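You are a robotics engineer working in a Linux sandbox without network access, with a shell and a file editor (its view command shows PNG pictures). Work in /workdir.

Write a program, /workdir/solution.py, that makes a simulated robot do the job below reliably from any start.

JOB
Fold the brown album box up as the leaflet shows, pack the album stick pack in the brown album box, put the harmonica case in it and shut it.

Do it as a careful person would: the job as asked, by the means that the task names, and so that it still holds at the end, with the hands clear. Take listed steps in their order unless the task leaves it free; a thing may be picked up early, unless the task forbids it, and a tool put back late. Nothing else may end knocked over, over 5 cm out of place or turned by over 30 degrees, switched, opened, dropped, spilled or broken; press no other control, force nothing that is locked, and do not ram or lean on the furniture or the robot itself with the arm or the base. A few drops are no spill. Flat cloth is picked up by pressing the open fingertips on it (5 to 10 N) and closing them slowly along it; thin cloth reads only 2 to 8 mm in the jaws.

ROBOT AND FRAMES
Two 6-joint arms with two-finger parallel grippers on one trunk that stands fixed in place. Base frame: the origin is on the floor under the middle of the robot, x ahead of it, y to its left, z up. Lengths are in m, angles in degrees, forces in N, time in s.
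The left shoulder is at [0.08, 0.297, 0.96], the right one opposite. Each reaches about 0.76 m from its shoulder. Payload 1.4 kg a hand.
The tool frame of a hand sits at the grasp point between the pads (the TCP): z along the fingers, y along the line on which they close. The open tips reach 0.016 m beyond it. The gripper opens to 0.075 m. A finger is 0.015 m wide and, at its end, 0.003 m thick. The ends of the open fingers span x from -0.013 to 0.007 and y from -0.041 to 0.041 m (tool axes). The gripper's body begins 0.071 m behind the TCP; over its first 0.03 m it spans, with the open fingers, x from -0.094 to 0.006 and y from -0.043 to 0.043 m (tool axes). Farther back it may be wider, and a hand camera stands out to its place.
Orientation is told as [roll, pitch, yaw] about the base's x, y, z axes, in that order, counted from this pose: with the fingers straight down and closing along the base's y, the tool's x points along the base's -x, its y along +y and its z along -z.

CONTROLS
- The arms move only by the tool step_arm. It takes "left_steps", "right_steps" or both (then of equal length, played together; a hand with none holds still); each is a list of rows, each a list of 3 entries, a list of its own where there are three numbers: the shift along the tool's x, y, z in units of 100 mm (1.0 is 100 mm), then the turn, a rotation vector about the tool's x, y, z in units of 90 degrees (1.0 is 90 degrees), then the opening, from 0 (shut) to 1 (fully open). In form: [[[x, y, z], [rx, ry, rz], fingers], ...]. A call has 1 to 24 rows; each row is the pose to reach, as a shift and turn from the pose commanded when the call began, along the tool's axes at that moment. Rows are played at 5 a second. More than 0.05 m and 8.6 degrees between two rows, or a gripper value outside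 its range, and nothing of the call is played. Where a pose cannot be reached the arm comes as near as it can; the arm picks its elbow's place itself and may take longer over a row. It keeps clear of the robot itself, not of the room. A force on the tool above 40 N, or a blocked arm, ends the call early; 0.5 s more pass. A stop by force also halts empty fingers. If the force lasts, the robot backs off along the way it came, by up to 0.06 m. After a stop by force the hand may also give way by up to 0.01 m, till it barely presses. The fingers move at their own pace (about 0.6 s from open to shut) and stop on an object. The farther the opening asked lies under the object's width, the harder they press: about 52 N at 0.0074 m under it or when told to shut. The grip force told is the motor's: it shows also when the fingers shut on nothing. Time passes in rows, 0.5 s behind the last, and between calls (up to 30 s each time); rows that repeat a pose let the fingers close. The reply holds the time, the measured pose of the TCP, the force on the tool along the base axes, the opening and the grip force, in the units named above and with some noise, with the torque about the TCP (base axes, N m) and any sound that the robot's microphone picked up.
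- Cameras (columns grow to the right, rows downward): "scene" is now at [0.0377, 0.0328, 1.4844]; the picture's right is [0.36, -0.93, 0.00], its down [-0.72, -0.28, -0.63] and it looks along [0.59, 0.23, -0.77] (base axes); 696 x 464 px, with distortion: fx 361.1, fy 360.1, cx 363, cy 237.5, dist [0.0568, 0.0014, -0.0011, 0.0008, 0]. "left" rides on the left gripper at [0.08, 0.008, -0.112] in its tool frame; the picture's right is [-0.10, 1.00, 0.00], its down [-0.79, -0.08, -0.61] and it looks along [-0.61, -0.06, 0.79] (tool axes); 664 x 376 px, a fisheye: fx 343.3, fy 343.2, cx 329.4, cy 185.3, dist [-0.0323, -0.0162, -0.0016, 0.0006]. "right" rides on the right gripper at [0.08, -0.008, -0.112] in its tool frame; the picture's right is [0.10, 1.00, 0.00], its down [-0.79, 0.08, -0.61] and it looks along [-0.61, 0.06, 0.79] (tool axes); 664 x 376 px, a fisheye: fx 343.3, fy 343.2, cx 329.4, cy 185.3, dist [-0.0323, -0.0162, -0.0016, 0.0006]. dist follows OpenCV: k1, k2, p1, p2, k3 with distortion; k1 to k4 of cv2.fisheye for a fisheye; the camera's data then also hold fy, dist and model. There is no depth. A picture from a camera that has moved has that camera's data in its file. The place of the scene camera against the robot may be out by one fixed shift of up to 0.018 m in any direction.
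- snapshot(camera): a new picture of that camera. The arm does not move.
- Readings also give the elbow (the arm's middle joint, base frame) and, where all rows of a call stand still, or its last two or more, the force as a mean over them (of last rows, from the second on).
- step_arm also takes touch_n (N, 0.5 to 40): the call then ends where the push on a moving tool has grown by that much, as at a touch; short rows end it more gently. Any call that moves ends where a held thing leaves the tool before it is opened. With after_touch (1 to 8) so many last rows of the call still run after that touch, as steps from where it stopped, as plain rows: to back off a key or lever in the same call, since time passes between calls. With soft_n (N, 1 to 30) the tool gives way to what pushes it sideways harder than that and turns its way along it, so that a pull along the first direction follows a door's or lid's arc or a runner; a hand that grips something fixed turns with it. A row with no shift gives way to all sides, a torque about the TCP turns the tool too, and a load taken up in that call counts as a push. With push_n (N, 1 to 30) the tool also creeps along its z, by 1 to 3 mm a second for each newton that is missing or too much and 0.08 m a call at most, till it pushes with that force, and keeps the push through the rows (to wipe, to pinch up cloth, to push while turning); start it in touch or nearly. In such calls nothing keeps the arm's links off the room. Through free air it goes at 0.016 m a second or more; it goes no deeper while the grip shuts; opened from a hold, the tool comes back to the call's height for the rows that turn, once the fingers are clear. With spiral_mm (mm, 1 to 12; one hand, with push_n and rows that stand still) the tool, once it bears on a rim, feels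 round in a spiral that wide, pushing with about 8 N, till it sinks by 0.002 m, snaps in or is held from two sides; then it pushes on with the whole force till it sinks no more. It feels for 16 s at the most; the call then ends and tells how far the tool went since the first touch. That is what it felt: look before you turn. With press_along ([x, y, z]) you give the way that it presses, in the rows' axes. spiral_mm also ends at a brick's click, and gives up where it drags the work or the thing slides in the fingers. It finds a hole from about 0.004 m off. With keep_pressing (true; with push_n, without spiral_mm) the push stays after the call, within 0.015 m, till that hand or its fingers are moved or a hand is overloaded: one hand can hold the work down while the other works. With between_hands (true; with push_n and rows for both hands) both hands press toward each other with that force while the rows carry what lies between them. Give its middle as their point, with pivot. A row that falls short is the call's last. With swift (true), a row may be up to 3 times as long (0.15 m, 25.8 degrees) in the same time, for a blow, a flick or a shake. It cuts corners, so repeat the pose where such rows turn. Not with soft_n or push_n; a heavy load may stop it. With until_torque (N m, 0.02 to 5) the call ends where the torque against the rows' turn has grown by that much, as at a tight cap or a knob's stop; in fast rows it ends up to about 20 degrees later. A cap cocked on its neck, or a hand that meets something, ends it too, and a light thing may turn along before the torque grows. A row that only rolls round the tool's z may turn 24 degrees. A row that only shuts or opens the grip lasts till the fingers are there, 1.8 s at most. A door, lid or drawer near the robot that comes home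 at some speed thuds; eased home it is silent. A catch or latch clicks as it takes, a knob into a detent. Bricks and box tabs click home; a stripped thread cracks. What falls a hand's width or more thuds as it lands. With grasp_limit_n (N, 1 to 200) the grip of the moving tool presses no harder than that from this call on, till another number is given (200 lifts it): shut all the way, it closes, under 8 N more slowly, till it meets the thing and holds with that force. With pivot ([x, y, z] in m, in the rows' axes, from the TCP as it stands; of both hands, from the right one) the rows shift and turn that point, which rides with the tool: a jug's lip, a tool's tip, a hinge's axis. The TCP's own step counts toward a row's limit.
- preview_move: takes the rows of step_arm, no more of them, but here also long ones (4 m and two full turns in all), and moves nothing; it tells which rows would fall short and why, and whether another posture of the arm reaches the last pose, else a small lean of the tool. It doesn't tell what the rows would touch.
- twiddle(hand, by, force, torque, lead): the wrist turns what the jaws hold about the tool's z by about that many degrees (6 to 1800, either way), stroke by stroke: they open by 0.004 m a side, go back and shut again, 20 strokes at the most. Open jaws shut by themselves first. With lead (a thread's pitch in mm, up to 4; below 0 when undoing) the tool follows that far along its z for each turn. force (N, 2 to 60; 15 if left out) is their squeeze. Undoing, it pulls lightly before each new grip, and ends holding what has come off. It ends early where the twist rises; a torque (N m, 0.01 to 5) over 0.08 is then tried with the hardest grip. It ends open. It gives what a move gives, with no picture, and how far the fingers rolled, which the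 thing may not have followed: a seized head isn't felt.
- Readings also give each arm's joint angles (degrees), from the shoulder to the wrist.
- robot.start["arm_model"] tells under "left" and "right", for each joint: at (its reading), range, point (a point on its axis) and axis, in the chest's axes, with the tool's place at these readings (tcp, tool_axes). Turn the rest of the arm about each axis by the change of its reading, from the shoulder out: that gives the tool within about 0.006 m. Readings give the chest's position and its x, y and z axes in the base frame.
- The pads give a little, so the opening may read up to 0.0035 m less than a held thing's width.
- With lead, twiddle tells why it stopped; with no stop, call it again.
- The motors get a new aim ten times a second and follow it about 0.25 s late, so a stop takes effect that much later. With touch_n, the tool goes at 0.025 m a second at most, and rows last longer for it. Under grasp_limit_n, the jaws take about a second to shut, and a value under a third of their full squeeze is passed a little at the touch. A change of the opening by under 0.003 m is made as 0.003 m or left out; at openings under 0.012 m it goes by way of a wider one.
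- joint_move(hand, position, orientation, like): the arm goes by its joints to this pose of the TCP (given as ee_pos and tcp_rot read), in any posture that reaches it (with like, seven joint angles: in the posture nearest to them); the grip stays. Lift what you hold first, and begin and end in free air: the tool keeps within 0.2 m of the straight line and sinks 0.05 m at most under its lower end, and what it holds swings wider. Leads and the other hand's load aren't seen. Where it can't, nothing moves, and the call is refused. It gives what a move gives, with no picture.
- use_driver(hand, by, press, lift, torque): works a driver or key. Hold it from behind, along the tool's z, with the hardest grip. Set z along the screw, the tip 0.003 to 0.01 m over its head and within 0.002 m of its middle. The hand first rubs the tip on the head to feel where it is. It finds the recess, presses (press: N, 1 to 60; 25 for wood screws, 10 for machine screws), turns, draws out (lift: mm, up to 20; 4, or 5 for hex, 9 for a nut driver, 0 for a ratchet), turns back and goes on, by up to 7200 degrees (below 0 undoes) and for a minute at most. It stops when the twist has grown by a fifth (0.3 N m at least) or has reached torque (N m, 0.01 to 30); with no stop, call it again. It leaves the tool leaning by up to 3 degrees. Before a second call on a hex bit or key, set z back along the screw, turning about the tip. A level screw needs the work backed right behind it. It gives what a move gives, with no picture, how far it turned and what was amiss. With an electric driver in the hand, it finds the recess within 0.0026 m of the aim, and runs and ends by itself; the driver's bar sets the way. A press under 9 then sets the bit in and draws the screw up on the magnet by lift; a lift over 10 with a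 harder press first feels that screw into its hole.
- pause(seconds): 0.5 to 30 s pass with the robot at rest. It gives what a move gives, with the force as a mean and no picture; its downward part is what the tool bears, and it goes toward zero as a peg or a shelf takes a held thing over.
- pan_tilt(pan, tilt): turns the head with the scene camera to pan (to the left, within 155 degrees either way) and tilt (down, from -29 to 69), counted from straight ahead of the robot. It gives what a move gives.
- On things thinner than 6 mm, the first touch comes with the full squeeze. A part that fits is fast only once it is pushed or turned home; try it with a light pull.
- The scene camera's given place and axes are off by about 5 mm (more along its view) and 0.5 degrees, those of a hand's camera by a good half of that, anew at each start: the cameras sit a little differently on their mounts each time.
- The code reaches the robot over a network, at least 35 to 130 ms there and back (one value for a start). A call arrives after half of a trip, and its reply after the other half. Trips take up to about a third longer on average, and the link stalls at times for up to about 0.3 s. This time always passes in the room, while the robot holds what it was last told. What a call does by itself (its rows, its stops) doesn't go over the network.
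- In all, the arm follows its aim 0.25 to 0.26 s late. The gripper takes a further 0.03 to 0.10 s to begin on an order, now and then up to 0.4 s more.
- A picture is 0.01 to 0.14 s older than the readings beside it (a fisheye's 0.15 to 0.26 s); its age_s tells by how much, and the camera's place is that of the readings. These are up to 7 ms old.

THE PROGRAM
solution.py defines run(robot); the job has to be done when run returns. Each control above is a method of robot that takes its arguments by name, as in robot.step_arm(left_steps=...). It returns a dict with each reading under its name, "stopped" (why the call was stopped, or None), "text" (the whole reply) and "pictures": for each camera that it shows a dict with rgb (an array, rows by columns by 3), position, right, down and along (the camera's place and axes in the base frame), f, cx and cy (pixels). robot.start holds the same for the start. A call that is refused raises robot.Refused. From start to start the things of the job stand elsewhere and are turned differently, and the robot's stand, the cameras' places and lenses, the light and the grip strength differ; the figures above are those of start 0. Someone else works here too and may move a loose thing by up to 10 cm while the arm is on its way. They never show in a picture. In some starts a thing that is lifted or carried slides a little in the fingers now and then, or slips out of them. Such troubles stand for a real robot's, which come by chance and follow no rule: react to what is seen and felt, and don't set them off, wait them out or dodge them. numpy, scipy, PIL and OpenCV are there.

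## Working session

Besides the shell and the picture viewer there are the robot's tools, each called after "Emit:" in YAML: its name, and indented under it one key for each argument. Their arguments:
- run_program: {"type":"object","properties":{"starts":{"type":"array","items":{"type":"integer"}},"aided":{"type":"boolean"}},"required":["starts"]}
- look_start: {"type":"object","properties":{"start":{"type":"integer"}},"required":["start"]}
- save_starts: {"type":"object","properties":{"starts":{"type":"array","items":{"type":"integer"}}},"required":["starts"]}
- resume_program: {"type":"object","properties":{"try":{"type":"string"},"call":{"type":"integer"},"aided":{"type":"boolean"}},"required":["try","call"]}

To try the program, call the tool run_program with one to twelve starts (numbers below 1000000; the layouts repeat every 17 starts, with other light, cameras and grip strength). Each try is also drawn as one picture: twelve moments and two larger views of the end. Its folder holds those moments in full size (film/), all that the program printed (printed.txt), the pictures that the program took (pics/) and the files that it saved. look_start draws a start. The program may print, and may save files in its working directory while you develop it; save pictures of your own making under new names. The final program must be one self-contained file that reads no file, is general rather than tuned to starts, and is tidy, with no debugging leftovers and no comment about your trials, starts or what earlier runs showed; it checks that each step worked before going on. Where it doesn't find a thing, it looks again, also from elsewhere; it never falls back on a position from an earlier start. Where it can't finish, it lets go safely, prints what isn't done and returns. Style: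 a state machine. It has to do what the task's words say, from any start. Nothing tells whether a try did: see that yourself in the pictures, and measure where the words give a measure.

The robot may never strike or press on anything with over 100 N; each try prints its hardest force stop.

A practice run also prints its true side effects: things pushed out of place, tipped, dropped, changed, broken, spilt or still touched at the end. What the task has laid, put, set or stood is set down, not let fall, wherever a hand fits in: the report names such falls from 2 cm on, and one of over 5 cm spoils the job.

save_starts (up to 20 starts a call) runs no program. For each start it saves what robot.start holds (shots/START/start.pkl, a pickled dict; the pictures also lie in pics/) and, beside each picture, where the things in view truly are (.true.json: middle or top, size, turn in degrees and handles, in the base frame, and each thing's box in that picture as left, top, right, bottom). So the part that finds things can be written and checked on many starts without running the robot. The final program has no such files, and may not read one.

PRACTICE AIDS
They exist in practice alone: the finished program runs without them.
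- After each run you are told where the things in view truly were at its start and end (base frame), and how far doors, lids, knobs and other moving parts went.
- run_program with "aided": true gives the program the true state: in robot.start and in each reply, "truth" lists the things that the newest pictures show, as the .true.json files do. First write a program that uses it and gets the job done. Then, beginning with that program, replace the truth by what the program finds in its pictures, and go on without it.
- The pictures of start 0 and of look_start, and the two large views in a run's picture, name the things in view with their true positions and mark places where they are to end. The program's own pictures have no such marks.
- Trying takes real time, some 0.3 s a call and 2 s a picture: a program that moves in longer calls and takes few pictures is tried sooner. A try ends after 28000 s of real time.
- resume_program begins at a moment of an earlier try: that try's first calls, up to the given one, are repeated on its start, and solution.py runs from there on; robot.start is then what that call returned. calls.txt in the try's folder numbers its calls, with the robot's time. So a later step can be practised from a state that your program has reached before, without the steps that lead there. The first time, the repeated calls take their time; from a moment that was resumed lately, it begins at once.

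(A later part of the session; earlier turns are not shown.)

```bash
cd /workdir/dev; N=200 ./last | cut -c1-200
```

```text
#### 066_start0
resumed (988.4, 0.433) 988.5 0.4324
== lid 0 call 472 t=988 back=2 beL=91 beR=88 flap=54 front=89 feL=90 feR=90 inner=93 sL=90 sR=89 top=86 wL=94 wR=94
ROOM [('l', 1, 25), ('r', -1, 25)] '12') [459.9  56.6  29.5]
473 travel L w75 flap=53.8 lid=-0.7
474 travel R w0 g36 back=2.1 flap=53.8 lid=-0.7
475 snapshot back=2.1 flap=53.8 lid=-0.7
475 LOOK r ok 0.99 dbox[-11.5   0.1  -0.1] beR=91/88
476 travel L w75 back=2.1 flap=53.8 lid=-0.7
477 snapshot back=2.1 flap=53.8 lid=-0.7
477 LOOK l ok 0.85 dbox[-12.4  -0.7  -0.2] beR=92/88
478 travel L w0 g36 back=2.1 flap=53.8 lid=-0.7
479 lid R (11,-82,68) w0 g36 flap=53.8 lid=-0.7
480 lid R (6,-83,51) w0 g36 flap=53.8 lid=-0.7
481 sweep L B(234,9) A(234,9) th-50 w0 g36 flap=53.8 lid=-0.7
482 sweep L B(199,1) A(199,1) th-50 w0 g36 flap=61.6 lid=-0.3 box(473,54,30)
483 sweep L B(24,140) A(24,140) th-35 w0 g36 back=53.1 flap=53.1 lid=36.7 box(476,47,29)
484 sweep L B(-38,89) A(13,55) th-34 w61 back=90.5 beR=90 lid=37.4
485 lid R (8,-155,103) w0 g36 back=90.5 flap=53.0 lid=37.3
486 lid L (-4,66,70) w61 back=90.5 flap=53.0 lid=45.1
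== tuck 0 call 486 t=1022 back=90 beL=91 beR=90 flap=53 front=89 feL=90 feR=90 inner=93 lid=45 sL=90 sR=89 top=86 wL=94 wR=94
487 tuck L (-4,63,64) w61 back=90.5 flap=53.0 lid=51.8
488 tuck L (-4,62,60) w61 back=90.5 flap=53.0 lid=56.9
489 snapshot back=90.5 flap=53.0 lid=56.8
489 LOOK r ok 0.72 dbox[-10.9  -0.1   0.7] back=87/90 lid=59/57 flap=51/53 sR=93/89
490 tuck L (-3,71,55) w54 back=90.5 flap=53.0 lid=66.1
491 tuck L (-4,69,56) w54 back=90.5 flap=53.0 lid=65.8 box(476,45,29)
492 bend R B(11,100) A(11,100) th-45 w0 g36 back=90.5 flap=53.0 lid=65.8
493 bend L (-4,67,56) w54 R B(3,94) A(3,94) th-45 w0 g36 back=90.5 flap=63.7 lid=66.2 box(477,43,30)
494 bend L (-4,66,56) w54 R B(-6,87) A(-6,87) th-45 w0 g36 back=90.5 flap=85.6 lid=66.2
495 bend L (-3,65,54) w54 R B(-16,88) A(-16,88) th-45 w0 g36 back=87.6 flap=83.2 lid=74.0 box(475,46,29)
496 snapshot back=87.5 flap=83.1 lid=74.0
496 LOOK r ok 0.89 dbox[-13.1   1.3   0.4] lid=72/74 flap=88/83 sR=93/89
497 lower L (-3,65,54) w54 R B(-15,88) A(-15,88) th-44 w0 g36 back=85.6 flap=80.4 lid=76.3
498 lower L (-5,66,54) w54 R B(-17,87) A(-17,87) th-44 w0 g35 back=85.6 flap=79.9 lid=76.4 box(472,47,29)
499 snapshot back=85.6 flap=79.9 lid=76.4
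499 LOOK r ok 0.88 dbox[-14.8   1.8   0.3] back=88/86 lid=74/76 beR=92/89 flap=84/80 sR=93/89
500 lower L (-4,66,54) w55 R B(-17,83) A(-17,83) th-45 w0 g36 back=85.8 flap=79.9 lid=77.8 box(468,48,29)
501 lower L (-4,66,52) w54 R B(-16,79) A(-16,79) th-44 w0 g36 back=86.0 flap=81.0 lid=78.8
502 withdraw L (-5,66,53) w54 back=86.0 flap=80.2 lid=79.0
503 withdraw L (-4,65,46) w54 R B(17,67) A(17,67) th-45 w0 g36 back=87.5 flap=50.4 lid=86.2
504 withdraw R B(74,100) A(74,100) th-45 w0 g37 back=87.6 flap=49.7 lid=86.2
505 snapshot back=87.6 flap=49.7 lid=86.2
505 LOOK r ok 0.93 dbox[-11.9  -1.8   0.8] lid=86/86 beR=92/89 flap=54/50
== tuck 1 call 505 t=1040 
506 tuck L (-6,66,57) w61 back=87.2 flap=48.9 lid=72.7 box(466,47,29)
507 tuck L (-4,67,57) w61 back=87.0 flap=48.9 lid=72.0
508 snapshot back=87.0 flap=48.9 lid=71.9
508 LOOK r ok 0.67 dbox[-11.4  -0.7   0.4] back=85/87 lid=74/72 flap=46/49 sR=93/89 top=84/86
509 tuck L (-5,66,59) w58 back=85.2 flap=48.9 lid=72.8
510 tuck L (-6,66,59) w58 back=85.2 flap=48.9 lid=72.8
511 bend R B(11,104) A(11,104) th-45 w0 g36 back=85.1 flap=48.9 lid=72.7
512 bend L (-5,66,60) w58 R B(-1,93) A(-1,93) th-45 w0 g36 back=84.9 flap=57.1 lid=71.9
513 bend L (-5,65,61) w58 R B(-7,87) A(-7,87) th-45 w0 g37 back=84.8 flap=72.3 lid=71.9
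514 bend L (-5,65,61) w59 R B(-17,84) A(-17,84) th-45 w0 g36 back=84.8 flap=92.0 lid=71.5
515 snapshot back=84.8 flap=92.0 lid=71.5
515 LOOK r ok 0.72 dbox[-11.7   1.8   0.1] back=89/85 lid=64/72 beR=92/89 flap=130/92 sR=92/89 top=84/86
516 lower L (-6,62,60) w58 R B(-8,83) A(-8,83) th-47 w0 g36 back=85.5 flap=75.2 lid=73.2
517 lower L (-6,60,54) w58 R B(-2,67) A(-2,67) th-47 w0 g36 back=86.6 flap=72.6 lid=78.4
518 snapshot back=86.6 flap=72.5 lid=78.4
518 LOOK r ok 1.00 dbox[-13.1   1.2   0.3] back=89/87 lid=76/78 beR=92/89 flap=95/72 sR=92/89 top=84/86
519 lower L (-4,60,53) w58 R B(-3,63) A(-3,63) th-46 w0 g36 back=86.2 flap=74.5 lid=80.1
520 lower L (-4,60,52) w58 R B(-3,63) A(-3,63) th-46 w0 g36 back=86.2 flap=74.5 lid=80.1
521 withdraw L (-3,61,51) w58 back=86.2 flap=74.4 lid=80.1
522 withdraw L (-2,63,45) w59 R B(17,71) A(17,71) th-46 w0 g36 back=86.9 flap=51.9 lid=86.3
523 withdraw R B(71,100) A(71,100) th-45 w0 g36 back=86.9 flap=51.8 lid=86.4
524 snapshot back=86.9 flap=51.8 lid=86.4
524 LOOK r ok 0.96 dbox[-12.4  -0.6   0.6] lid=86/86 beR=92/89 flap=55/52 top=84/86
== tuck 2 call 524 t=1058 
525 tuck L (-5,69,61) w62 back=84.5 flap=51.6 lid=69.8
526 tuck L (-5,68,60) w62 back=85.4 flap=51.6 lid=69.9
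527 snapshot back=85.4 flap=51.6 lid=69.9
527 LOOK r ok 0.60 dbox[-12.   -0.8   1.4] lid=69/70 beR=92/89 flap=54/52 wR=96/93 sR=93/89
528 tuck L (-5,67,60) w58 back=85.1 flap=51.6 lid=71.7
529 tuck L (-5,67,60) w58 back=85.0 flap=51.6 lid=71.7
530 bend R B(10,99) A(10,99) th-45 w0 g36 back=85.0 flap=51.6 lid=71.7
531 bend L (-4,65,60) w59 R B(-1,91) A(-1,91) th-45 w0 g36 back=84.9 flap=60.6 lid=72.2
532 bend L (-5,64,60) w59 R B(-8,88) A(-8,88) th-45 w0 g36 back=84.8 flap=73.5 lid=71.9
533 bend L (-4,65,60) w59 R B(-19,84) A(-19,84) th-45 w0 g36 back=84.8 flap=94.3 lid=71.8
534 snapshot back=84.8 flap=94.3 lid=71.8
534 LOOK r ok 0.90 dbox[-12.6   1.7  -0. ] back=89/85 lid=67/72 beR=92/89 flap=112/94 wR=96/93 sR=92/89
535 lower L (-7,61,59) w59 R B(-16,80) A(-16,80) th-46 w0 g36 back=84.8 flap=94.1 lid=71.8
536 lower L (-7,61,58) w59 R B(-14,79) A(-14,79) th-47 w0 g36 back=85.1 flap=88.2 lid=73.6 box(466,49,29)
537 snapshot back=85.1 flap=88.2 lid=73.6
537 LOOK r ok 0.89 dbox[-15.2   1.4   0.2] back=89/85 lid=70/74 beR=92/89 flap=82/88 wR=96/93 sR=92/89
538 lower L (-4,61,54) w59 R B(-14,66) A(-14,66) th-45 w0 g36 back=85.7 flap=99.2 lid=77.2
539 lower L (-3,61,52) w59 R B(-16,57) A(-16,57) th-45 w0 g36 back=86.1 flap=104.6 lid=80.2
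540 withdraw L (-3,61,50) w59 back=86.4 flap=104.7 lid=80.3
541 withdraw L (-3,60,43) w59 R B(19,66) A(19,66) th-45 w0 g36 back=87.1 flap=89.8 lid=88.9 box(464,50,29)
542 withdraw R B(72,100) A(72,100) th-45 w0 g36 back=87.1 flap=89.7 lid=89.1
543 snapshot back=87.1 flap=89.6 lid=89.1
543 LOOK r ok 0.98 dbox[-12.2  -0.4   0.4] lid=90/89 beR=92/89 flap=100/90 wR=96/92 sR=92/89 top=84/86
544 tuck L (-4,60,37) w59 back=87.6 flap=84.8 lid=94.8
545 press R B(-26,64) A(-26,64) th-45 w0 g36 back=87.6 flap=84.8 lid=94.9
546 press R B(-24,45) A(-24,45) th-44 w0 g36 back=87.6 flap=84.8 lid=94.9
547 pause back=87.6 flap=84.8 lid=94.9
548 leave L B(-44,130) A(19,89) th-33 w75 back=87.6 flap=84.8 lid=94.9
549 travel L w75 back=87.6 flap=84.8 lid=94.9
550 leave R B(73,100) A(73,100) th-45 w0 g36 back=87.6 flap=84.8 lid=94.9
== check 0 call 551 t=1109 back=88 beL=89 beR=90 flap=85 front=89 feL=90 feR=90 inner=93 lid=95 sL=90 sR=90 top=86 wL=93 wR=92
553 LOOK s ok 0.99 dbox[-12.   -0.1  -0.1] back=90/88 lid=89/95 beR=92/90 flap=68/85 wR=96/92 top=80/86
553 LOOK s ok 0.95 dbox[-12.   -0.1  -0.1] back=101/88 lid=76/95 flap=82/85 wR=96/92 top=83/86
553 LOOK s ok 0.85 dbox[-11.7  -0.9  -0.2] back=81/88 lid=83/95 beR=92/90 flap=95/85 wR=96/92 top=84/86
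== lid 1 call 553 t=1120 
ROOM [('l', 1, 25), ('r', -1, 25)] '12') [452.4  50.1  28.9]
554 travel R w0 g38 back=87.6 flap=84.8 lid=94.9
555 snapshot back=87.6 flap=84.8 lid=94.9
555 LOOK r ok 1.00 dbox[-12.1  -0.5  -0.3] lid=90/95 beR=92/90 flap=68/85 wR=96/92 top=79/86
556 travel L w0 g37 back=87.6 flap=84.8 lid=94.9
557 lid R (8,-82,66) w0 g39 back=87.6 flap=84.8 lid=94.9
558 lid R (4,-82,52) w0 g39 back=87.6 flap=84.8 lid=94.9
559 sweep L B(-21,56) A(-21,56) th-48 w0 g37 back=87.6 flap=84.8 lid=94.9
560 sweep L B(-37,83) A(14,50) th-33 w61 back=87.6 flap=84.8 lid=94.9
561 lid R (5,-155,102) w0 g39 back=87.6 flap=84.8 lid=94.9
562 lid L (-2,66,59) w61 back=87.6 flap=84.8 lid=94.9
== tuck 3 call 562 t=1141 
563 tuck L (-5,68,57) w61 back=87.6 flap=84.8 lid=94.9
564 tuck L (-5,68,56) w61 back=87.6 flap=84.8 lid=94.9
565 snapshot back=87.6 flap=84.8 lid=94.9
565 LOOK r ok 0.77 dbox[-12.2  -0.5   0.3] back=90/88 lid=89/95 beR=92/89 flap=75/85 wR=96/92 top=80/86
566 tuck L (-6,75,61) w52 back=87.6 flap=84.8 lid=94.9
567 tuck L (-5,73,63) w52 back=87.6 flap=84.8 lid=94.9
568 bend R B(4,88) A(4,88) th-45 w0 g39 back=87.6 flap=84.8 lid=94.9
569 bend L (-6,70,65) w52 R B(-14,85) A(-14,85) th-45 w0 g39 back=87.6 flap=84.8 lid=94.9
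570 bend L (-2,66,69) w52 R B(-21,90) A(-21,90) th-47 w0 g39 back=87.6 flap=84.8 lid=94.9
571 bend L (-1,63,70) w52 R B(-24,86) A(-24,86) th-48 w0 g39 back=87.6 flap=84.8 lid=94.9
572 snapshot back=87.6 flap=84.8 lid=94.9
572 LOOK r ok 1.00 dbox[-16.4   0.6   0.1] back=92/88 lid=88/95 beR=92/90 flap=130/85 wR=96/92 top=81/86
573 lower L (2,62,69) w52 R B(-5,80) A(-5,80) th-48 w0 g39 back=87.6 flap=84.8 lid=94.9
574 lower L (2,62,70) w52 R B(-5,79) A(-5,79) th-48 w0 g39 back=87.6 flap=84.8 lid=94.9
575 snapshot back=87.6 flap=84.8 lid=94.9
575 LOOK r ok 1.00 dbox[-14.7  -2.3  -0.1] back=91/88 lid=88/95 beR=92/89 flap=80/85 wR=96/92 top=80/86
576 lower L (1,65,70) w52 R B(-23,72) A(-23,72) th-48 w0 g39 back=87.6 flap=84.8 lid=94.9
577 lower L (-4,75,56) w52 R B(-17,79) A(-17,79) th-47 w0 g39 back=87.6 flap=84.8 lid=94.9
578 withdraw L (-10,80,40) w52 back=87.6 flap=84.8 lid=94.9
579 withdraw L (-7,84,48) w52 R B(14,68) A(14,68) th-46 w0 g40 back=87.6 flap=84.8 lid=94.9
580 withdraw R B(72,98) A(72,98) th-45 w0 g38 back=87.6 flap=84.8 lid=94.9
581 snapshot back=87.6 flap=84.8 lid=94.9
581 LOOK r ok 0.99 dbox[-12.1  -0.2   0. ] lid=90/95 beR=92/89 flap=55/85 wR=96/92 top=81/86
== tuck 4 call 581 t=1158 
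582 tuck L (-8,75,59) w61 back=87.6 flap=84.8 lid=94.9
583 tuck L (-7,70,59) w61 back=87.6 flap=84.8 lid=94.9
584 snapshot back=87.6 flap=84.8 lid=94.9
584 LOOK r ok 0.97 dbox[-11.8  -0.1  -0. ] lid=90/95 beR=92/89 flap=75/85 wR=96/92 top=82/86
585 tuck L (-6,78,61) w49 back=87.6 flap=84.8 lid=94.9
586 tuck L (-3,73,64) w49 back=87.6 flap=84.8 lid=94.9
587 bend R B(3,87) A(3,87) th-45 w0 g39 back=87.6 flap=84.8 lid=94.9
588 bend L (-6,69,65) w49 R B(-14,85) A(-14,85) th-45 w0 g39 back=87.6 flap=84.8 lid=94.9
589 bend L (-1,67,65) w49 R B(-23,87) A(-23,87) th-47 w0 g38 back=87.6 flap=84.8 lid=94.9
590 bend L (-1,67,67) w49 R B(-22,87) A(-22,87) th-48 w0 g39 back=87.6 flap=84.8 lid=94.9
591 snapshot back=87.6 flap=84.8 lid=94.9
591 LOOK r ok 1.00 dbox[-11.3  -0.4   0. ] lid=90/95 beR=92/89 flap=130/85 wR=96/92 top=82/86
592 lower L (-2,70,66) w49 R B(-7,81) A(-7,81) th-48 w0 g39 back=87.6 flap=84.8 lid=94.9
593 lower L (-3,72,64) w49 R B(-5,79) A(-5,79) th-48 w0 g39 back=87.6 flap=84.8 lid=94.9
594 snapshot back=87.6 flap=84.8 lid=94.9
594 LOOK r ok 0.99 dbox[-13.9  -2.1   0. ] back=91/88 lid=88/95 beR=92/89 flap=88/85 wR=96/92 top=82/86
595 lower L (-1,72,63) w49 R B(-15,73) A(-15,73) th-48 w0 g38 back=87.6 flap=84.8 lid=94.9
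596 lower L (-1,72,63) w49 R B(-11,79) A(-11,79) th-47 w0 g39 back=87.6 flap=84.8 lid=94.9
597 withdraw L (-2,75,52) w49 back=87.6 flap=84.8 lid=94.9
598 withdraw L (-6,84,52) w49 R B(18,67) A(18,67) th-46 w0 g39 back=87.6 flap=84.8 lid=94.9
599 withdraw R B(74,100) A(74,100) th-45 w0 g39 back=87.6 flap=84.8 lid=94.9
600 snapshot back=87.6 flap=84.8 lid=94.9
600 LOOK r ok 0.99 dbox[-10.8   0.3   0.2] lid=91/95 beR=92/89 flap=55/85 wR=96/92 top=83/86
== tuck 5 call 600 t=1176 
601 tuck L (-9,76,60) w61 back=87.6 flap=84.8 lid=94.9
602 tuck L (-8,68,59) w61 back=87.6 flap=84.8 lid=94.9
603 snapshot back=87.6 flap=84.8 lid=94.9
603 LOOK r ok 0.78 dbox[-11.   -0.7   0.4] lid=90/95 beR=92/89 flap=75/85 wR=96/92 top=83/86
604 tuck L (-6,77,63) w50 back=87.6 flap=84.8 lid=94.9
605 tuck L (-5,75,64) w50 back=87.6 flap=84.8 lid=94.9
606 bend R B(3,88) A(3,88) th-45 w0 g39 back=87.6 flap=84.8 lid=94.9
607 bend L (-5,68,67) w50 R B(-15,86) A(-15,86) th-45 w0 g39 back=87.6 flap=84.8 lid=94.9
608 bend L (-2,67,67) w50 R B(-21,89) A(-21,89) th-47 w0 g38 back=87.6 flap=84.9 lid=94.9
609 bend L (-1,67,69) w50 R B(-23,84) A(-23,84) th-48 w0 g39 back=87.6 flap=84.9 lid=94.9
610 snapshot back=87.6 flap=84.9 lid=94.9
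610 LOOK r ok 0.98 dbox[-13.1   1.9   0.5] back=90/88 lid=89/95 beR=92/89 flap=130/85 wR=96/92 top=83/86
611 lower L (-1,64,69) w50 R B(-4,77) A(-4,77) th-48 w0 g39 back=87.6 flap=84.9 lid=94.9
612 lower L (-1,63,69) w50 R B(-3,77) A(-3,77) th-48 w0 g39 back=87.6 flap=84.9 lid=94.9
613 snapshot back=87.6 flap=84.9 lid=94.9
613 LOOK r ok 1.00 dbox[-14.7  -2.    0.1] back=91/88 lid=88/95 beR=92/89 flap=118/85 wR=96/92 top=83/86
614 lower L (1,67,68) w50 R B(1,74) A(1,74) th-48 w0 g39 back=87.6 flap=84.9 lid=94.9
615 lower L (1,67,68) w50 R B(-0,73) A(-0,73) th-48 w0 g39 back=87.6 flap=84.9 lid=94.9
616 withdraw L (1,68,66) w50 back=87.6 flap=84.9 lid=94.9
617 withdraw L (-6,83,39) w50 R B(12,63) A(12,63) th-45 w0 g40 back=87.6 flap=84.8 lid=94.9 box(464,48,29)
618 withdraw R B(72,98) A(72,98) th-45 w0 g40 back=87.6 flap=84.8 lid=94.9
619 snapshot back=87.6 flap=84.8 lid=94.9
619 LOOK r ok 0.97 dbox[-12.3   0.7   0. ] lid=90/95 beR=92/89 flap=55/85 wR=96/92
620 let_go L (-10,83,38) w71 back=87.6 flap=84.8 lid=94.9
621 let_go L (-10,81,102) w71 back=87.6 flap=84.8 lid=94.9
622 let_go R (8,-156,101) w20 back=87.6 flap=84.8 lid=94.9
623 let_go R (8,-156,101) w20 back=87.6 flap=84.8 lid=94.9
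624 travel L w75 back=87.6 flap=84.8 lid=94.9
END t=1207 back=88 beL=89 beR=89 flap=85 front=89 feL=90 feR=90 inner=93 lid=95 sL=90 sR=90 top=86 wL=93 wR=92
```

View /workdir/runs/066_start0/film.png

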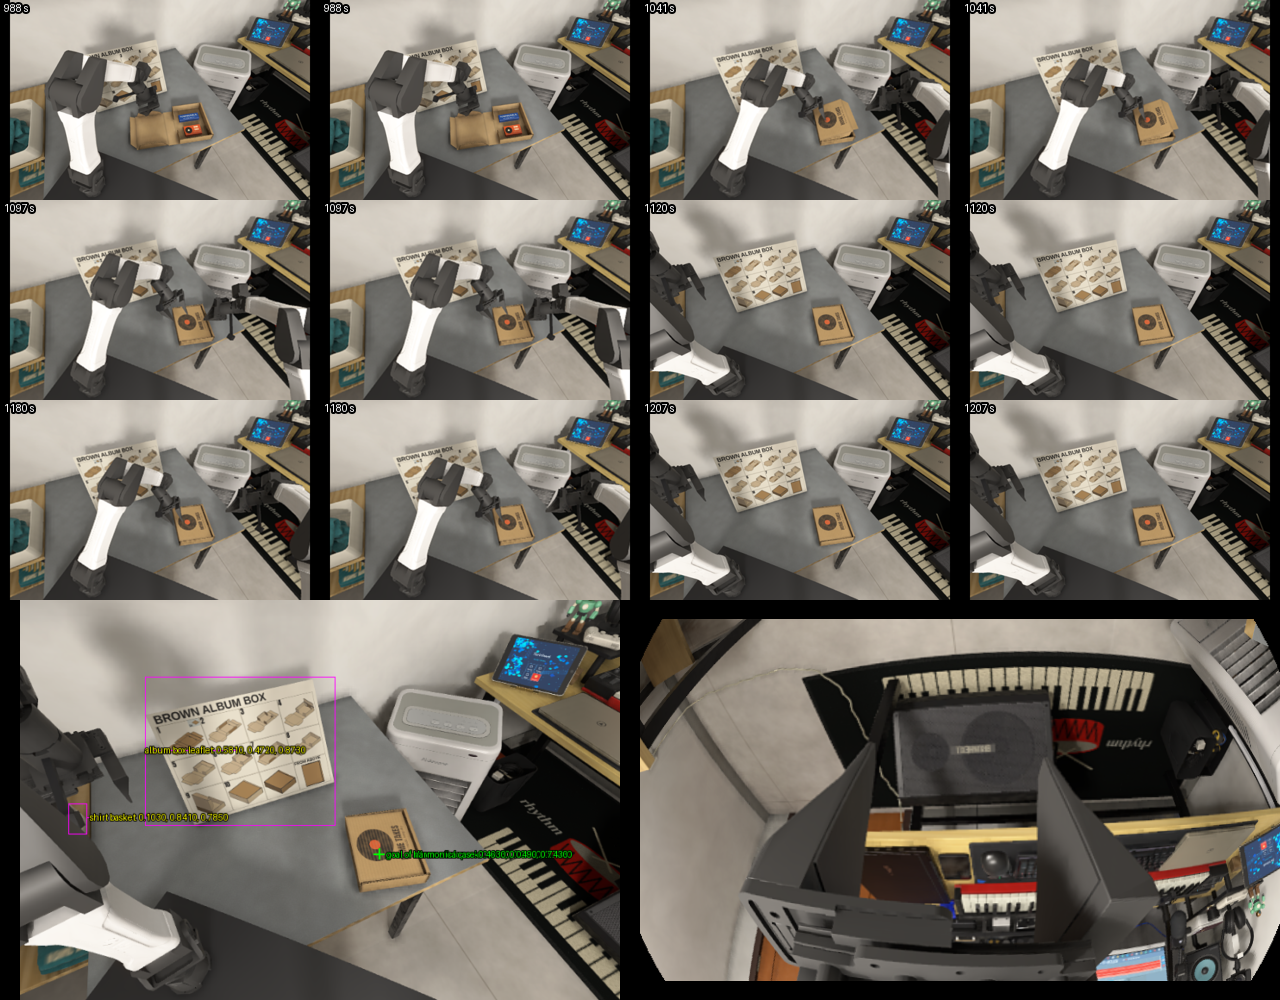

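```bash
cd /workdir/dev; cat src/40_arm.py; sed -n 110,135p src/35_find.py; sed -n 1,45p src/50_strokes.py
```

```text
# ---------------------------------------------------------------- moving the arms

class Pose:
    """A point of the tool at a place, with the tool's axes, its opening and the push that it is to give."""

    def __init__(self, at, R, width, point=TIP, push=(0, 0, 0), twist=(0, 0, 0), aim=None):
        self.at, self.R, self.width, self.point = np.asarray(at, float), R, width, np.asarray(point, float)
        self.push, self.twist = np.asarray(push, float), np.asarray(twist, float)
        self.aim = width if aim is None else aim        # the opening that is asked for

    @property
    def tcp(self):
        return self.at - self.R @ self.point

    def but(self, **changes):
        fields = dict(vars(self), aim=None) if "width" in changes else vars(self)
        return Pose(**{**fields, **changes})

    def towards(self, other, k):
        mixed = {name: value + (getattr(other, name) - value) * k for name, value in vars(self).items()}
        return Pose(**{**mixed, "R": self.R @ rot(rotvec(self.R.T @ other.R) * k)})


def row_count(a, b):
    """The number of rows that the step from one command to another takes."""
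    return int(max(np.linalg.norm(b[0] - a[0]) / 0.047, np.linalg.norm(rotvec(a[1].T @ b[1])) / 8.3)) + 1


def joint_rows(hand, a, b):
    """The number of rows for an even move between two sets of joint angles."""
    poses = [forward(hand, q) for q in np.linspace(a, b, 7)]
    return int(6 * max(max(np.linalg.norm(v[0] - u[0]) / 0.043, np.linalg.norm(rotvec(u[1].T @ v[1])) / 7.8)
                       for u, v in zip(poses, poses[1:]))) + 1


def between(a, b, count):
    turn = rotvec(a[1].T @ b[1])
    return [(a[0] + (b[0] - a[0]) * k, a[1] @ rot(turn * k), b[2]) for k in np.arange(1, count + 1) / count]


class Arm:
    """Turns true poses into commands that allow for the soft joints and their friction."""

    def __init__(self, hand, rig):
        self.hand, self.rig = hand, rig
        self.stiction = np.array([0.15, 0.3, 0.35, 0.45, 0.45, 0.3])
        self.command = self.read()
        self.opening = min(FULL_OPEN, self.width)
        self.drift, self.load = np.zeros(6), np.zeros(6)      # which way each joint last moved, and its load
        self.goal, self.lead = None, np.zeros(3)              # the last pose asked for, and how far beyond it aims
        self.doubt = 0.0                                      # how unsure the command is, since a call was cut short

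    def read(self):
        return np.array(self.rig.reply[self.hand + "_ee_pos"]), from_rpy(self.rig.reply[self.hand + "_tcp_rot"])

    @property
    def q(self):
        return inverse(self.hand, *self.read())[0]

    @property
    def width(self):
        return self.rig.reply[self.hand + "_gripper_width"]

    def friction(self, q, load=0):
        return self.stiction + 0.07 * abs(gravity_torque(self.hand, q) + load) / STIFFNESS

    def strain(self):
        return inverse(self.hand, *self.command)[0] - self.q

    def state(self):
        q = self.q
        lag = np.clip((self.strain() + self.load / STIFFNESS) / self.friction(q, self.load), -1, 1)
        return q, lag, self.load, self.width

    def tool(self):
        return self.rig.belief.true_tool(self.hand, *self.state()[:3])

    def here(self, point=TIP):
        p, R = self.tool()
        return Pose(p + R @ point, R, self.width, point, aim=self.opening)

    def felt(self, point=TIP):
        """The push that the tool gives at this point, from how far the joints trail their commands."""
        q = self.q
        p, R, points, axes = forward(self.hand, q)
        friction = self.friction(q, self.load)
        lever = np.cross(axes, p + R @ point - points) / (STIFFNESS * friction)[:, None]
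        return np.linalg.lstsq(lever, self.strain() / friction - self.drift, rcond=None)[0]

    def motor_angles(self, pose):
        """The readings at which the tool truly has this pose, and the load on the joints there."""
        belief = self.rig.belief
        q = belief.link_angles(self.hand, pose.tcp, pose.R)[0]
        p, R, points, axes = forward(self.hand, q)
        load = -(np.cross(axes, p + R @ pose.point - points) @ pose.push + axes @ pose.twist)
        return q - belief.link_error(self.hand, q, 0, load), load

    def plan(self, way, speed, spin):
        """Commands, five a second, along straight lines from the last goal through the poses of `way`."""
        last = self.goal or self.here(way[0].point)
        before, rows = self.motor_angles(last)[0], []
        for goal in way:
            goal = goal.but(at=goal.at + self.lead)
            count = max(np.linalg.norm(goal.at - last.at) / speed, np.linalg.norm(rotvec(last.R.T @ goal.R)) / spin,
                        np.linalg.norm(goal.push - last.push) / 14, 0.01)
            count = int(np.ceil(count * 5))
            for k in range(1, count + 1):
                pose = last.towards(goal, k / count)
                q, self.load = self.motor_angles(pose)
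                self.drift = np.clip(self.drift + (q - before) / 0.1, -1, 1)
                give = self.drift * (self.friction(q, self.load) + Belief.PLAY) - self.load / STIFFNESS
                row = (*forward(self.hand, q + give)[:2], pose.aim)
                rows += between(rows[-1], row, row_count(rows[-1], row)) if rows else [row]
                before = q
            last = goal
        self.goal = last
        return rows

    def glide(self, *way, **options):
        return self.rig.move({self: way}, **options)

    def swing(self, path, width):
        """Moves the links through these angles, in free air, and learns how much the joints stick and trail."""
        rows, before = [], path[0]
        for goal in path[1:]:
            for q in np.linspace(before, goal, joint_rows(self.hand, before, goal) + 1)[1:]:
                self.drift = np.clip(self.drift + (q - before) / 0.1, -1, 1)
                motors = q - self.rig.belief.link_error(self.hand, q, 0, 0)
                row = (*forward(self.hand, motors + self.drift * (self.friction(q) + Belief.PLAY))[:2], width)
                rows += between(rows[-1], row, row_count(rows[-1], row)) if rows else [row]
                before = q
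        self.goal, self.lead, self.load = None, np.zeros(3), np.zeros(6)
        if not self.rig.play({self: rows + rows[-1:]}):
            return False
        excess, moved = self.strain() - self.drift * self.friction(self.q), abs(path[-1] - path[-2]) > 3
        self.stiction += 0.15 * (1 - self.doubt) * moved * np.clip(excess * self.drift, -0.3, 0.3)
        self.stiction = np.maximum(self.stiction, 0.05)
        self.command = forward(self.hand, inverse(self.hand, *self.command)[0] - self.doubt * excess)[:2]
        self.doubt /= 1 + self.doubt
        return True


class Rig:
    """The robot with its latest readings."""

    def __init__(self, robot):
        self.robot, self.reply, self.clicks = robot, robot.start, 0
        self.belief = Belief(robot.start)
        self.arms = {hand: Arm(hand, self) for hand in ROOT}

    def call(self, control, **arguments):
        self.reply = {**self.reply, **getattr(self.robot, control)(**arguments)}
        self.clicks += "".join(re.findall("heard:.*", self.reply["text"])).count("click")
        return self.reply

    def play(self, plans, **options):
        """Sends planned commands; tells whether all of them were played."""
        length = max(len(rows) for rows in plans.values())
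        plans = {arm: (rows + rows[-1:] * length)[:length] for arm, rows in plans.items()}
        for _ in range(length // 24 + 12):
            lead = max(row_count(arm.command, rows[0]) for arm, rows in plans.items())
            plans = {arm: between(arm.command, rows[0], lead) + rows[1:] for arm, rows in plans.items()}
            steps = {}
            for arm, rows in plans.items():
                p0, R0 = arm.command
                steps[arm.hand + "_steps"] = [[((p - p0) @ R0 * 10).tolist(), (rotvec(R0.T @ R) / 90).tolist(),
                                               float(np.clip(aim / FULL_OPEN, 0, 1))] for p, R, aim in rows[:24]]
            reply = self.call("step_arm", **steps, **options)
            stop = reply["stopped"] or ""
            cut_short = stop or "out of reach" in reply["text"]
            for arm in self.arms.values() if stop else ():      # a stop leaves the resting arm slack too
                plans.setdefault(arm, [(*arm.command, arm.opening)] * len(rows))
            for arm, rows in plans.items():
                arm.command, arm.opening = (arm.read() if cut_short else rows[:24][-1][:2]), rows[:24][-1][2]
            if cut_short and "held thing" not in stop:
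                for arm in plans:
                    arm.goal, arm.load, arm.doubt = None, np.zeros(6), 1.0
                return False
            done = int(re.search(r"row (\d+)", stop).group(1)) - 1 if stop else 24
            plans = {arm: rows[done:] for arm, rows in plans.items() if rows[done:]}
            if not plans:
                return True
        return False

    def move(self, ways, speed=0.08, spin=35, dwell=0, **options):
        """Moves one or both hands through their poses."""
        plans = {arm: arm.plan(way, speed, spin) for arm, way in ways.items()}
        return self.play({arm: rows + rows[-1:] * dwell for arm, rows in plans.items()}, **options)

    def follow(self, goals, limit=0.025, **options):
        """Moves each hand to its pose, and aims the farther from then on, the more it trails."""
        self.move({arm: [goal] for arm, goal in goals.items()}, **{"speed": 0.05, **options})
        for arm, goal in goals.items():
            short = goal.at - arm.here(goal.point).at
            arm.lead = np.clip(arm.lead + 0.7 * unit(short) * max(np.linalg.norm(short) - 0.001, 0), -limit, limit)

    def view(self, name):
        picture = self.call("snapshot", camera=name)["pictures"][name]
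        view = View(name, picture, {hand: arm.state() for hand, arm in self.arms.items()})
        self.belief.admit(view)
        return view
        x = scan_crease(belief, view, x, crease, np.arange(low, high + 1, 2.5))
    if unsure:
        x = overlay_card(belief, view, x, 0.01, 0)
    kept = belief.x.copy(), belief.cov.copy()
    for crease in unsure or ():
        belief.reset(belief.slot(crease), x[belief.slot(crease)], 6)
    belief.loosen(box, np.maximum(abs(x - belief.x)[box] - (8, 8, 3), 0))
    x, cov, share = belief.fit_card(view, x, (10, 6, 3, 3) if view.name != "scene" else (5, 3, 3))
    belief.x, belief.cov = (x, cov) if share > 0.55 else kept
    return share if share > 0.55 else 0


def best_guess(belief, view, guesses):
    """Locates the card from each of several guesses at its creases, and keeps what fits best."""
    kept, fits = (belief.x, belief.cov), []
    for guess in guesses:
        belief.x, belief.cov = (part.copy() for part in kept)
        for crease, (_, likely, _) in guess.items():
            belief.reset(belief.slot(crease), likely, 4)
        share = locate(belief, view, {crease: (low, high) for crease, (low, _, high) in guess.items()})
        fits.append((share, belief.x, belief.cov))
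    share, belief.x, belief.cov = max(fits, key=lambda fit: fit[0])
    return share


def find_table_and_leaflet(view, camera, frames):


# ---------------------------------------------------------------- strokes that fold the card

WIDE = FULL_OPEN * 1000
LENGTH = {"side": 49.2, "wing": 42.2, "flap": 43.3, "front": 48.9, "back": 48.9}


def on_card(frames, x, y, z):
    """The place of a point that is given in mm from the middle of the box's base."""
    return frames[1][0] + frames[0][0] @ (x, y, z) / 1000


class Straddle:
    """A hand set across a crease; places are (out, up) in mm from the middle of the crease."""

    def __init__(self, frames, crease, along, flip, lean):
        self.crease, self.along, self.flip = crease, along, flip
        self.length, self.cost = LENGTH[crease.split()[0]], abs(lean) / 3
        _, point, out, _ = PANELS[crease]
        self.out = frames[0][0] @ (*out, 0)
        self.axis = np.cross(self.out, EZ)
        self.origin = on_card(frames, *point, THICK / 2) + self.axis * along / 1000
        self.upright = rot(self.out * lean) @ np.array([-flip * self.axis, flip * self.out, -EZ]).T
        self.corner = -0.0055 * np.sign(self.upright[2, 0].round(2))

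    def pose(self, place, aside, tilt, gap, press=0, inward=0, twist=0, squeeze=0):
        """The point of the fingers' end that lies `aside` mm outward of their middle is at `place`."""
        return Pose(self.origin + (self.out * place[0] + EZ * place[1]) / 1000, rot(self.axis * tilt) @ self.upright,
                    gap / 1000, (self.corner, self.flip * aside / 1000, TIP_Z), -EZ * press - self.out * inward,
                    -self.axis * twist, max(gap - squeeze, 0) / 1000)

    def measure(self, arm, aside=0):
        """The place where such a point of the fingers' end is now."""
        at = arm.here(self.pose((0, 0), aside, 0, 0).point).at - self.origin
        return np.array([at @ self.out, at[2]]) * 1000


class Folder(Straddle):
    """Folds a short panel: the inner finger holds the card down and the outer one works the free edge."""

    PRESS = 17

    def __init__(self, frames, crease, along, flip, lean=0):
        super().__init__(frames, crease, along, flip, lean)
```

```bash
cd /workdir/dev; cat > e1.py <<'EOF'
from ed import *
s=open('src/55_strokes.py').read()
s=s[:s.index('class Closer(Straddle):')]+'''class Closer(Straddle):
    """Gets under the end of the lid, lifts it and brings it over; `total` is its fold plus that of the back wall."""

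    AJAR = 149
    WAYS = ((1, -1), range(-25, 26, 5))

    def __init__(self, frames, flip, lean):
        super().__init__(frames, "back", 0, flip, lean)
        self.reach, self.proud = 50, 0      # where the finger bears at last: how far in, and how far off the lid

    @property
    def outline(self):
        return [self.pose((200, 120), 0, -15, WIDE), self.entry(0, 0), self.tip((228, 3), -50)] + [
            self.on_lid(total) for total in (30, 60, 90, 120)] + self.duet

    @property
    def duet(self):
        return [self.astride(self.AJAR), self.astride(180)]

    def tip(self, place, tilt, gap=0, **loads):
        return self.pose(place, -gap / 2 - 3, tilt, gap, **loads)

    def on_lid(self, total):
        """The shut fingers are under the lid, or behind it."""
        along, off = np.interp(total, (0, 25, 60, 90, 120), (146, 143, 128, 90, 60)), np.interp(total, (25, 60), (6, 0))
        force = np.interp(total, (0, 30, 90, 120), (0.5, 1, 1.5, 3))
        place = polar(48.9, min(90, 0.85 * total)) + polar(along, total) + polar(THICK / 2 + off, total - 90)
        return self.tip(place, np.interp(total, (30, 90), (-50, -40)), inward=force * sin(total) + (total < 25),
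                        press=-force * cos(total))

    def lid_height(self, total):
        return 48.9 - (self.reach * sin(total) + THICK / 2) / cos(total)

    def astride(self, total, inward=0, press=3):
        """One finger bears on the lid, and the other backs the back wall."""
        tilt = np.interp(total, (150, 180), (-40, -28))
        return self.tip((-self.reach, self.lid_height(total) + self.proud), tilt,
                        min((self.reach + 2) / cos(tilt) - 3, WIDE), inward=inward, press=press)

    def at_root(self, back, lid, inward=0):
        return self.tip(polar(48.9, back) + polar(10, back + lid) + polar(THICK / 2, back + lid - 90), -45, inward=inward)

    def entry(self, back, lid):
        return self.tip((245, 60), -50) if back + lid < 35 else self.tip(self.measure_root(back, lid), -45)

    def sweep(self, arm, back, lid):
        """Brings the lid over from lying flat, or from where it has sprung back to, and leaves it ajar."""
        if back + lid < 35:
            arm.glide(self.tip((245, 40), -50), self.tip((232, 12), -50))
            arm.glide(self.tip((228, 3), -50, press=2), self.tip((197, 3), -50, press=1, inward=1.5), speed=0.02)
            arm.glide(*[self.on_lid(total) for total in (10, 20, 30, *range(45, 121, 15))], speed=0.06)
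        else:
            arm.glide(self.at_root(min(back, 70) - 15, lid), *[self.at_root(b, lid, 4) for b in (70, 80, 90)], speed=0.03)
        arm.glide(self.tip((-40, 96), -40, WIDE, inward=1.5, press=2), speed=0.04, dwell=2)
        for total in (142, 147, self.AJAR):
            arm.rig.follow({arm: self.astride(total)})

    def bear(self, arm, total):
        """Notes where the finger is on a lid that is seen to stand at this angle."""
        out, up = self.measure(arm, -arm.width * 500 - 3)
        self.reach = np.clip(-out, 38, 58)
        self.proud = np.clip(up - self.lid_height(total), -8, 8)

    def leave(self, arm):
        arm.glide(self.tip((2 - self.reach, 60), -28, WIDE), self.tip((2 - self.reach, 130), -28, WIDE), speed=0.04)


class Tucker(Straddle):
    """Holds the box down while the lid comes over; then a fingertip sticks to the flap and leads it in."""

    WAYS = Closer.WAYS

    def __init__(self, frames, flip, lean):
        super().__init__(frames, "front", 0, flip, lean)

    @property
    def outline(self):
        return [self.aside(), self.hold(40), self.hold(press=12), self.tip((-10, 138))]

    @property
    def duet(self):
        return [self.tip((-10, 138)), self.tip((-28, 46), press=7)]

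    def tip(self, place, **loads):
        return self.pose(place, -1.5, -45, 0, **loads)

    def hold(self, up=0, press=0):
        return self.pose((-3, 50 + up), 0, -40, 0, press=press)

    def aside(self):
        return self.tip((70, 100))

    @staticmethod
    def on_flap(back, total, flap):
        """A place on the flap's outer face, near its edge."""
        out, up = polar(48.9, back) + polar(153.1, total) + polar(32, total + flap) + polar(THICK / 2, total + flap - 90)
        return np.array([-out - 2 * HALF_Y, up])

    def lead(self, arm, closer, lid, stations):
        """Goes through these places with these pushes, which the other hand meets behind the back wall."""
        for place, inward in stations:
            arm.rig.follow({arm: self.tip(place, inward=inward, press=1.5), closer: lid.astride(lid.AJAR, inward, 0)})

    def bend(self, arm, closer, lid, back, flap):
        above = self.on_flap(back, lid.AJAR - 8, flap)
        arm.glide(self.tip(above + (40, 5)), self.tip(above))
        arm.glide(self.tip(self.on_flap(back, lid.AJAR + 1, flap + 5), press=1), speed=0.04)
        self.lead(arm, closer, lid, (((-4, 100), 1), ((-6, 90), 2.5), ((-12, 82), 3.5), ((-13, 80), 3.5)))

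    def lower(self, arm, closer, lid):
        self.lead(arm, closer, lid, (((-14, 78), 3.5), ((-15, 72), 3.5), ((-15.5, 63), 3.5), ((-15.5, 53), 3.5)))

    def withdraw(self, arm, closer, lid):
        for total in (163, 168):
            arm.rig.follow({closer: lid.astride(total, 3.5)})
        arm.lead = np.zeros(3)
        arm.rig.move({arm: [self.tip((12, 64))], closer: [lid.astride(171)]}, speed=0.05)
        arm.glide(self.aside())

    def press(self, arm):
        arm.glide(self.tip((10, 95)), self.tip((-28, 90)), self.tip((-28, 62)))
        arm.glide(self.tip((-28, 46), press=7), speed=0.02)
        arm.rig.call("pause", seconds=10)

    def leave(self, arm):
        arm.glide(self.tip((-28, 52)), self.tip((-24, 70)), self.aside(), speed=0.04)
'''
s=s.replace("self.tip(self.measure_root(back, lid), -45)","self.tip((62, 85), -45)")
open('src/55_strokes.py','w').write(s)
cut('70_job.py','        arm.glide(tucker.pose((15, 66), 0, -40, 0), tucker.aside())','        closer.lead = np.zeros(3)\n        tucker.press(arm)','''        arm.glide(tucker.pose((15, 66), 0, -40, 0), tucker.aside())
        return "tuck"

    def tuck(self, attempt):
        (closer, reach), (arm, _) = self.cast
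        tucker = self.watch_lid(Closer.AJAR, (30, min(self.angle("flap"), 60), 75))
        if self.unsure:
            self.let_go()
            return "check"
        lid, (back, fold, flap) = Closer(self.belief.frames(), *reach), self.lid_angles()
        lid.bear(closer, back + fold)
        for _ in range(2):
            self.rig.follow({closer: lid.astride(lid.AJAR)})
        tucker.bend(arm, closer, lid, back, flap)
        tucker = self.watch_lid(156, (80, 95, 110))
        tucker.lower(arm, closer, lid)
        tucker.withdraw(arm, closer, lid)
        tucker = self.watch_lid(172, (20, 88, 100))
        back, fold, flap = self.lid_angles()
        if flap < 75 and back + fold < 178:
            for total in (160, 152, lid.AJAR):
                self.rig.follow({closer: lid.astride(total)})
            return "tuck"
        self.rig.follow({closer: lid.astride(178)}, speed=0.03)
''')
edit('70_job.py',('''        back, lid, flap = self.lid_angles()
        return "done" if back + lid > 173 and flap > 70 else "lid"''','''        return "done" if self.angle("back") + self.angle("lid") > 173 else "lid"'''))
EOF
cat ed.py; python3 e1.py; sed -n '/def lid(self/,/def let_go/p' src/70_job.py; ./mk.sh o.py st.py x1.py
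```

```text
def edit(p,*pairs):
    p='/workdir/dev/src/'+p if p[0].isdigit() else p; s=open(p).read()
    for a,b in pairs:
        assert s.count(a)==1,(p,a[:60],s.count(a))
        s=s.replace(a,b)
    open(p,'w').write(s)
def cut(p,start,end,new):
    p='/workdir/dev/src/'+p if p[0].isdigit() else p; s=open(p).read(); a=s.index(start); b=s.index(end,a) if end else len(s); open(p,'w').write(s[:a]+new+s[b:])
    def lid(self, attempt):
        (closer, reach), (arm, way) = self.cast = self.make_room(self.ahead("lid"))
        self.park(closer)
        tucker, start = self.get_ready(arm, Tucker, way), self.lid_angles()[:2]
        lid = self.get_ready(closer, Closer, reach) if sum(start) < 35 else Closer(self.belief.frames(), *reach)
        self.travel(closer, lid.entry(*start))
        arm.glide(tucker.hold(40), tucker.hold(10))
        arm.glide(tucker.hold(press=12), speed=0.02)
        lid.sweep(closer, *start)
        arm.glide(tucker.pose((15, 66), 0, -40, 0), tucker.aside())
        return "tuck"

    def tuck(self, attempt):
        (closer, reach), (arm, _) = self.cast
        tucker = self.watch_lid(Closer.AJAR, (30, min(self.angle("flap"), 60), 75))
        if self.unsure:
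            self.let_go()
            return "check"
        lid, (back, fold, flap) = Closer(self.belief.frames(), *reach), self.lid_angles()
        lid.bear(closer, back + fold)
        for _ in range(2):
            self.rig.follow({closer: lid.astride(lid.AJAR)})
        tucker.bend(arm, closer, lid, back, flap)
        tucker = self.watch_lid(156, (80, 95, 110))
        tucker.lower(arm, closer, lid)
        tucker.withdraw(arm, closer, lid)
        tucker = self.watch_lid(172, (20, 88, 100))
        back, fold, flap = self.lid_angles()
        if flap < 75 and back + fold < 178:
            for total in (160, 152, lid.AJAR):
                self.rig.follow({closer: lid.astride(total)})
            return "tuck"
        self.rig.follow({closer: lid.astride(178)}, speed=0.03)
        closer.lead = np.zeros(3)
        tucker.press(arm)
        lid.leave(closer)
        self.belief.reset([self.belief.slot("back"), self.belief.slot("lid")], 90, 2)
        self.park(closer)
        tucker.leave(arm)
        self.park(arm)
        return "check"

    def check(self, attempt):
        self.rig.call("pause", seconds=10)
        self.touched()
        view = self.rig.view("scene")
        if not best_guess(self.belief, view, [dict(back=(back - 12, back, back + 12), lid=(lid - 15, lid, lid + 15),
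                                                   flap=(15, flap, 95))
                                              for back, lid, flap in ((89, 85, 87), (89, 55, 55), (62, 52, 55))]):
            raise Trouble("the box is not found as it should be")
        return "done" if self.angle("back") + self.angle("lid") > 173 else "lid"

    def let_go(self):
```

Emit:
resume_program:
  try: "064_start0"
  call: 472
  aided: true

```text
start 0: the program ran to its end; ended at 1055 s after 30 calls; force stops 0; side effects: none; picture: runs/067_start0/film.png
truly, at the start (base frame, m): brown album box middle [0.436, 0.229, 0.741], turned 41.0 degrees; album stick pack middle [0.543, -0.026, 0.749], turned 178.0 degrees; brown album box inside top [0.435, 0.23, 0.743], turned 41.0 degrees; harmonica case middle [0.638, 0.041, 0.751], turned -84.0 degrees; brown album box left back ear middle [0.275, 0.23, 0.741], turned to 0.0 degrees (shut 90.0, open 0.0); brown album box back wall middle [0.366, 0.309, 0.741], turned to -0.0 degrees (shut 90.0, open 0.0); brown album box left lid wing middle [0.214, 0.316, 0.741], turned to 0.0 degrees (shut 90.0, open 0.0); brown album box left side middle [0.344, 0.15, 0.741], turned to 0.0 degrees (shut 90.0, open 0.0); brown album box lid middle [0.3, 0.386, 0.741], turned to 0.0 degrees (shut 90.0, open 0.0); brown album box right back ear middle [0.458, 0.388, 0.741], turned to 0.0 degrees (shut 90.0, open 0.0); brown album box lid flap middle [0.237, 0.459, 0.741], turned to 0.0 degrees (shut 90.0, open 0.0); brown album box left front ear middle [0.415, 0.069, 0.741], turned to -0.0 degrees (shut 90.0, open 0.0); brown album box right lid wing middle [0.382, 0.461, 0.741], turned to 0.0 degrees (shut 90.0, open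 0.0); brown album box front wall middle [0.505, 0.149, 0.741], turned to -0.0 degrees (shut 90.0, open 0.0); brown album box right side middle [0.527, 0.308, 0.741], turned to 0.0 degrees (shut 90.0, open 0.0); brown album box wall top middle [0.524, 0.128, 0.741], turned to -0.0 degrees (shut 90.0, open 0.0)
truly, at the end (base frame, m): brown album box middle [0.522, -0.032, 0.741], turned 23.0 degrees; album stick pack middle [0.488, -0.051, 0.752], turned -66.0 degrees; brown album box inside top [0.521, -0.031, 0.743], turned 23.0 degrees; harmonica case middle [0.561, -0.018, 0.754], turned -67.0 degrees; album box leaflet middle [0.581, 0.472, 0.873], turned -48.0 degrees; brown album box lid flap middle [0.438, 0.164, 0.91], turned to 52.9 degrees (shut 90.0, open 0.0); shirt basket middle [0.103, 0.841, 0.785], turned -135.0 degrees
truly, parts that move: brown album box left back ear turns from 90 (shut) to 0 (open) degrees: 0 at the start, 0 to 116.6 on the way, 96.1 at the end; brown album box back wall turns from 90 (shut) to 0 (open) degrees: -0 at the start, -0 to 91.5 on the way, 42.6 at the end; brown album box left lid wing turns from 90 (shut) to 0 (open) degrees: 0 at the start, 0 to 93.9 on the way, 93.8 at the end; brown album box left side turns from 90 (shut) to 0 (open) degrees: 0 at the start, 0 to 89.8 on the way, 89.6 at the end; brown album box lid turns from 90 (shut) to 0 (open) degrees: 0 at the start, -0.7 to 22.2 on the way, 6.6 at the end; brown album box right back ear turns from 90 (shut) to 0 (open) degrees: 0 at the start, 0 to 116.2 on the way, 90.1 at the end; brown album box lid flap turns from 90 (shut) to 0 (open) degrees: 0 at the start, 0 to 68.1 on the way, 52.9 at the end; brown album box left front ear turns from 90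 (shut) to 0 (open) degrees: -0 at the start, -0 to 89.6 on the way, 89.6 at the end
Stopped, as the box is not found as it should be. Not done: make sure that the lid stays shut.
```

```bash
cd /workdir/dev; N=70 ./last | cut -c1-170 | sed 's/ g3[0-9]//; s/ A([-0-9,]*) th-45 w0//'
```

```text
#### 067_start0
resumed (988.4, 0.433) 988.5 0.4324
== lid 0 call 472 t=988 back=2 beL=91 beR=88 flap=54 front=89 feL=90 feR=90 inner=93 sL=90 sR=89 top=86 wL=94 wR=94
ROOM [('l', 1, 25), ('r', -1, 25)] '12') [459.9  56.6  29.5]
473 travel L w75 flap=53.8 lid=-0.7
474 travel R w0 back=2.1 flap=53.8 lid=-0.7
475 snapshot back=2.1 flap=53.8 lid=-0.7
475 LOOK r ok 0.99 dbox[-11.5  -0.1  -0.1] beR=91/88
476 travel L w75 back=2.1 flap=53.8 lid=-0.7
477 snapshot back=2.1 flap=53.8 lid=-0.7
477 LOOK l ok 0.86 dbox[-12.7  -1.   -0.2] beR=91/88
478 travel L w0 back=2.1 flap=53.8 lid=-0.7
479 lid R (10,-81,68) w0 flap=53.8 lid=-0.7
480 lid R (5,-83,51) w0 flap=53.8 lid=-0.7
481 sweep L B(234,10) A(234,10) th-50 w0 flap=53.8 lid=-0.7
482 sweep L B(201,0) A(201,0) th-50 w0 back=4.4 flap=68.1 lid=-0.0
483 sweep L B(22,139) A(22,139) th-41 w0 back=70.5 flap=53.0 lid=9.6 box(476,43,27)
484 sweep L B(-28,98) A(-28,98) th-41 w0 back=90.5 beR=90 lid=9.5 box(485,45,21,t7)
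485 sweep L B(-27,89) A(32,43) th-38 w75 back=90.6 lid=5.7 box(485,44,21,t11)
486 sweep L B(-19,69) A(34,33) th-34 w64 back=90.9 beL=100 beR=100 lid=9.0 box(485,45,21,t4)
487 sweep L B(-26,74) A(28,40) th-32 w63 back=91.5 beL=116 beR=116 lid=15.5 box(486,44,20,t5)
488 sweep L B(-28,78) A(26,46) th-30 w63 back=91.5 lid=22.2 box(483,43,23,t7)
489 lid R (7,-158,102) w0 back=68.2 beL=96 beR=90 flap=53.0 lid=9.5 box(517,-23,24)
== tuck 0 call 489 t=1025 back=68 beL=96 beR=90 flap=53 front=89 feL=90 feR=90 inner=94 lid=10 sL=90 sR=89 top=85 wL=94 wR=93
490 snapshot back=68.2 flap=53.0 lid=9.5
490 LOOK r FAIL 0.26 dbox[-57.6  78.6   5.8] beL=90/96 back=89/68 lid=60/10 flap=54/53
491 let_go L (-13,52,58) w75 back=66.8 lid=9.4 box(519,-27,23)
492 let_go L (-11,51,97) w75 back=68.8 flap=52.9 lid=9.1 box(522,-33,24)
493 let_go R (8,-160,103) w20 back=68.8 flap=52.9 lid=9.1
494 let_go R (8,-161,103) w20 back=68.8 flap=52.9 lid=9.1
495 travel L w75 back=42.6 lid=6.6
496 travel R w75 flap=52.9
== check 0 call 496 t=1039 back=43 beL=96 beR=90 flap=53 front=89 feL=90 feR=90 inner=94 lid=7 sL=90 sR=89 top=85 wL=94 wR=93
497 pause flap=52.9
498 snapshot flap=52.9
498 LOOK s FAIL 0.27 dbox[-62.6  87.9   6.6] beL=90/96 back=89/43 lid=85/7 flap=87/53
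498 LOOK s FAIL 0.24 dbox[-62.6  87.9   6.6] beL=90/96 back=89/43 lid=55/7 flap=55/53
498 LOOK s FAIL 0.28 dbox[-62.6  87.9   6.6] beL=90/96 back=62/43 lid=52/7 flap=55/53
TROUBLE the box is not found as it should be
499 let_go L (10,529,280) w75 flap=52.9
500 let_go L (10,529,280) w75 flap=52.9
501 let_go R (-502,-380,280) w75 flap=52.9
502 let_go R (-502,-380,280) w75 flap=52.9
END t=1055 back=43 beL=96 beR=90 flap=53 front=89 feL=90 feR=90 inner=94 lid=7 sL=90 sR=89 top=85 wL=94 wR=93
```

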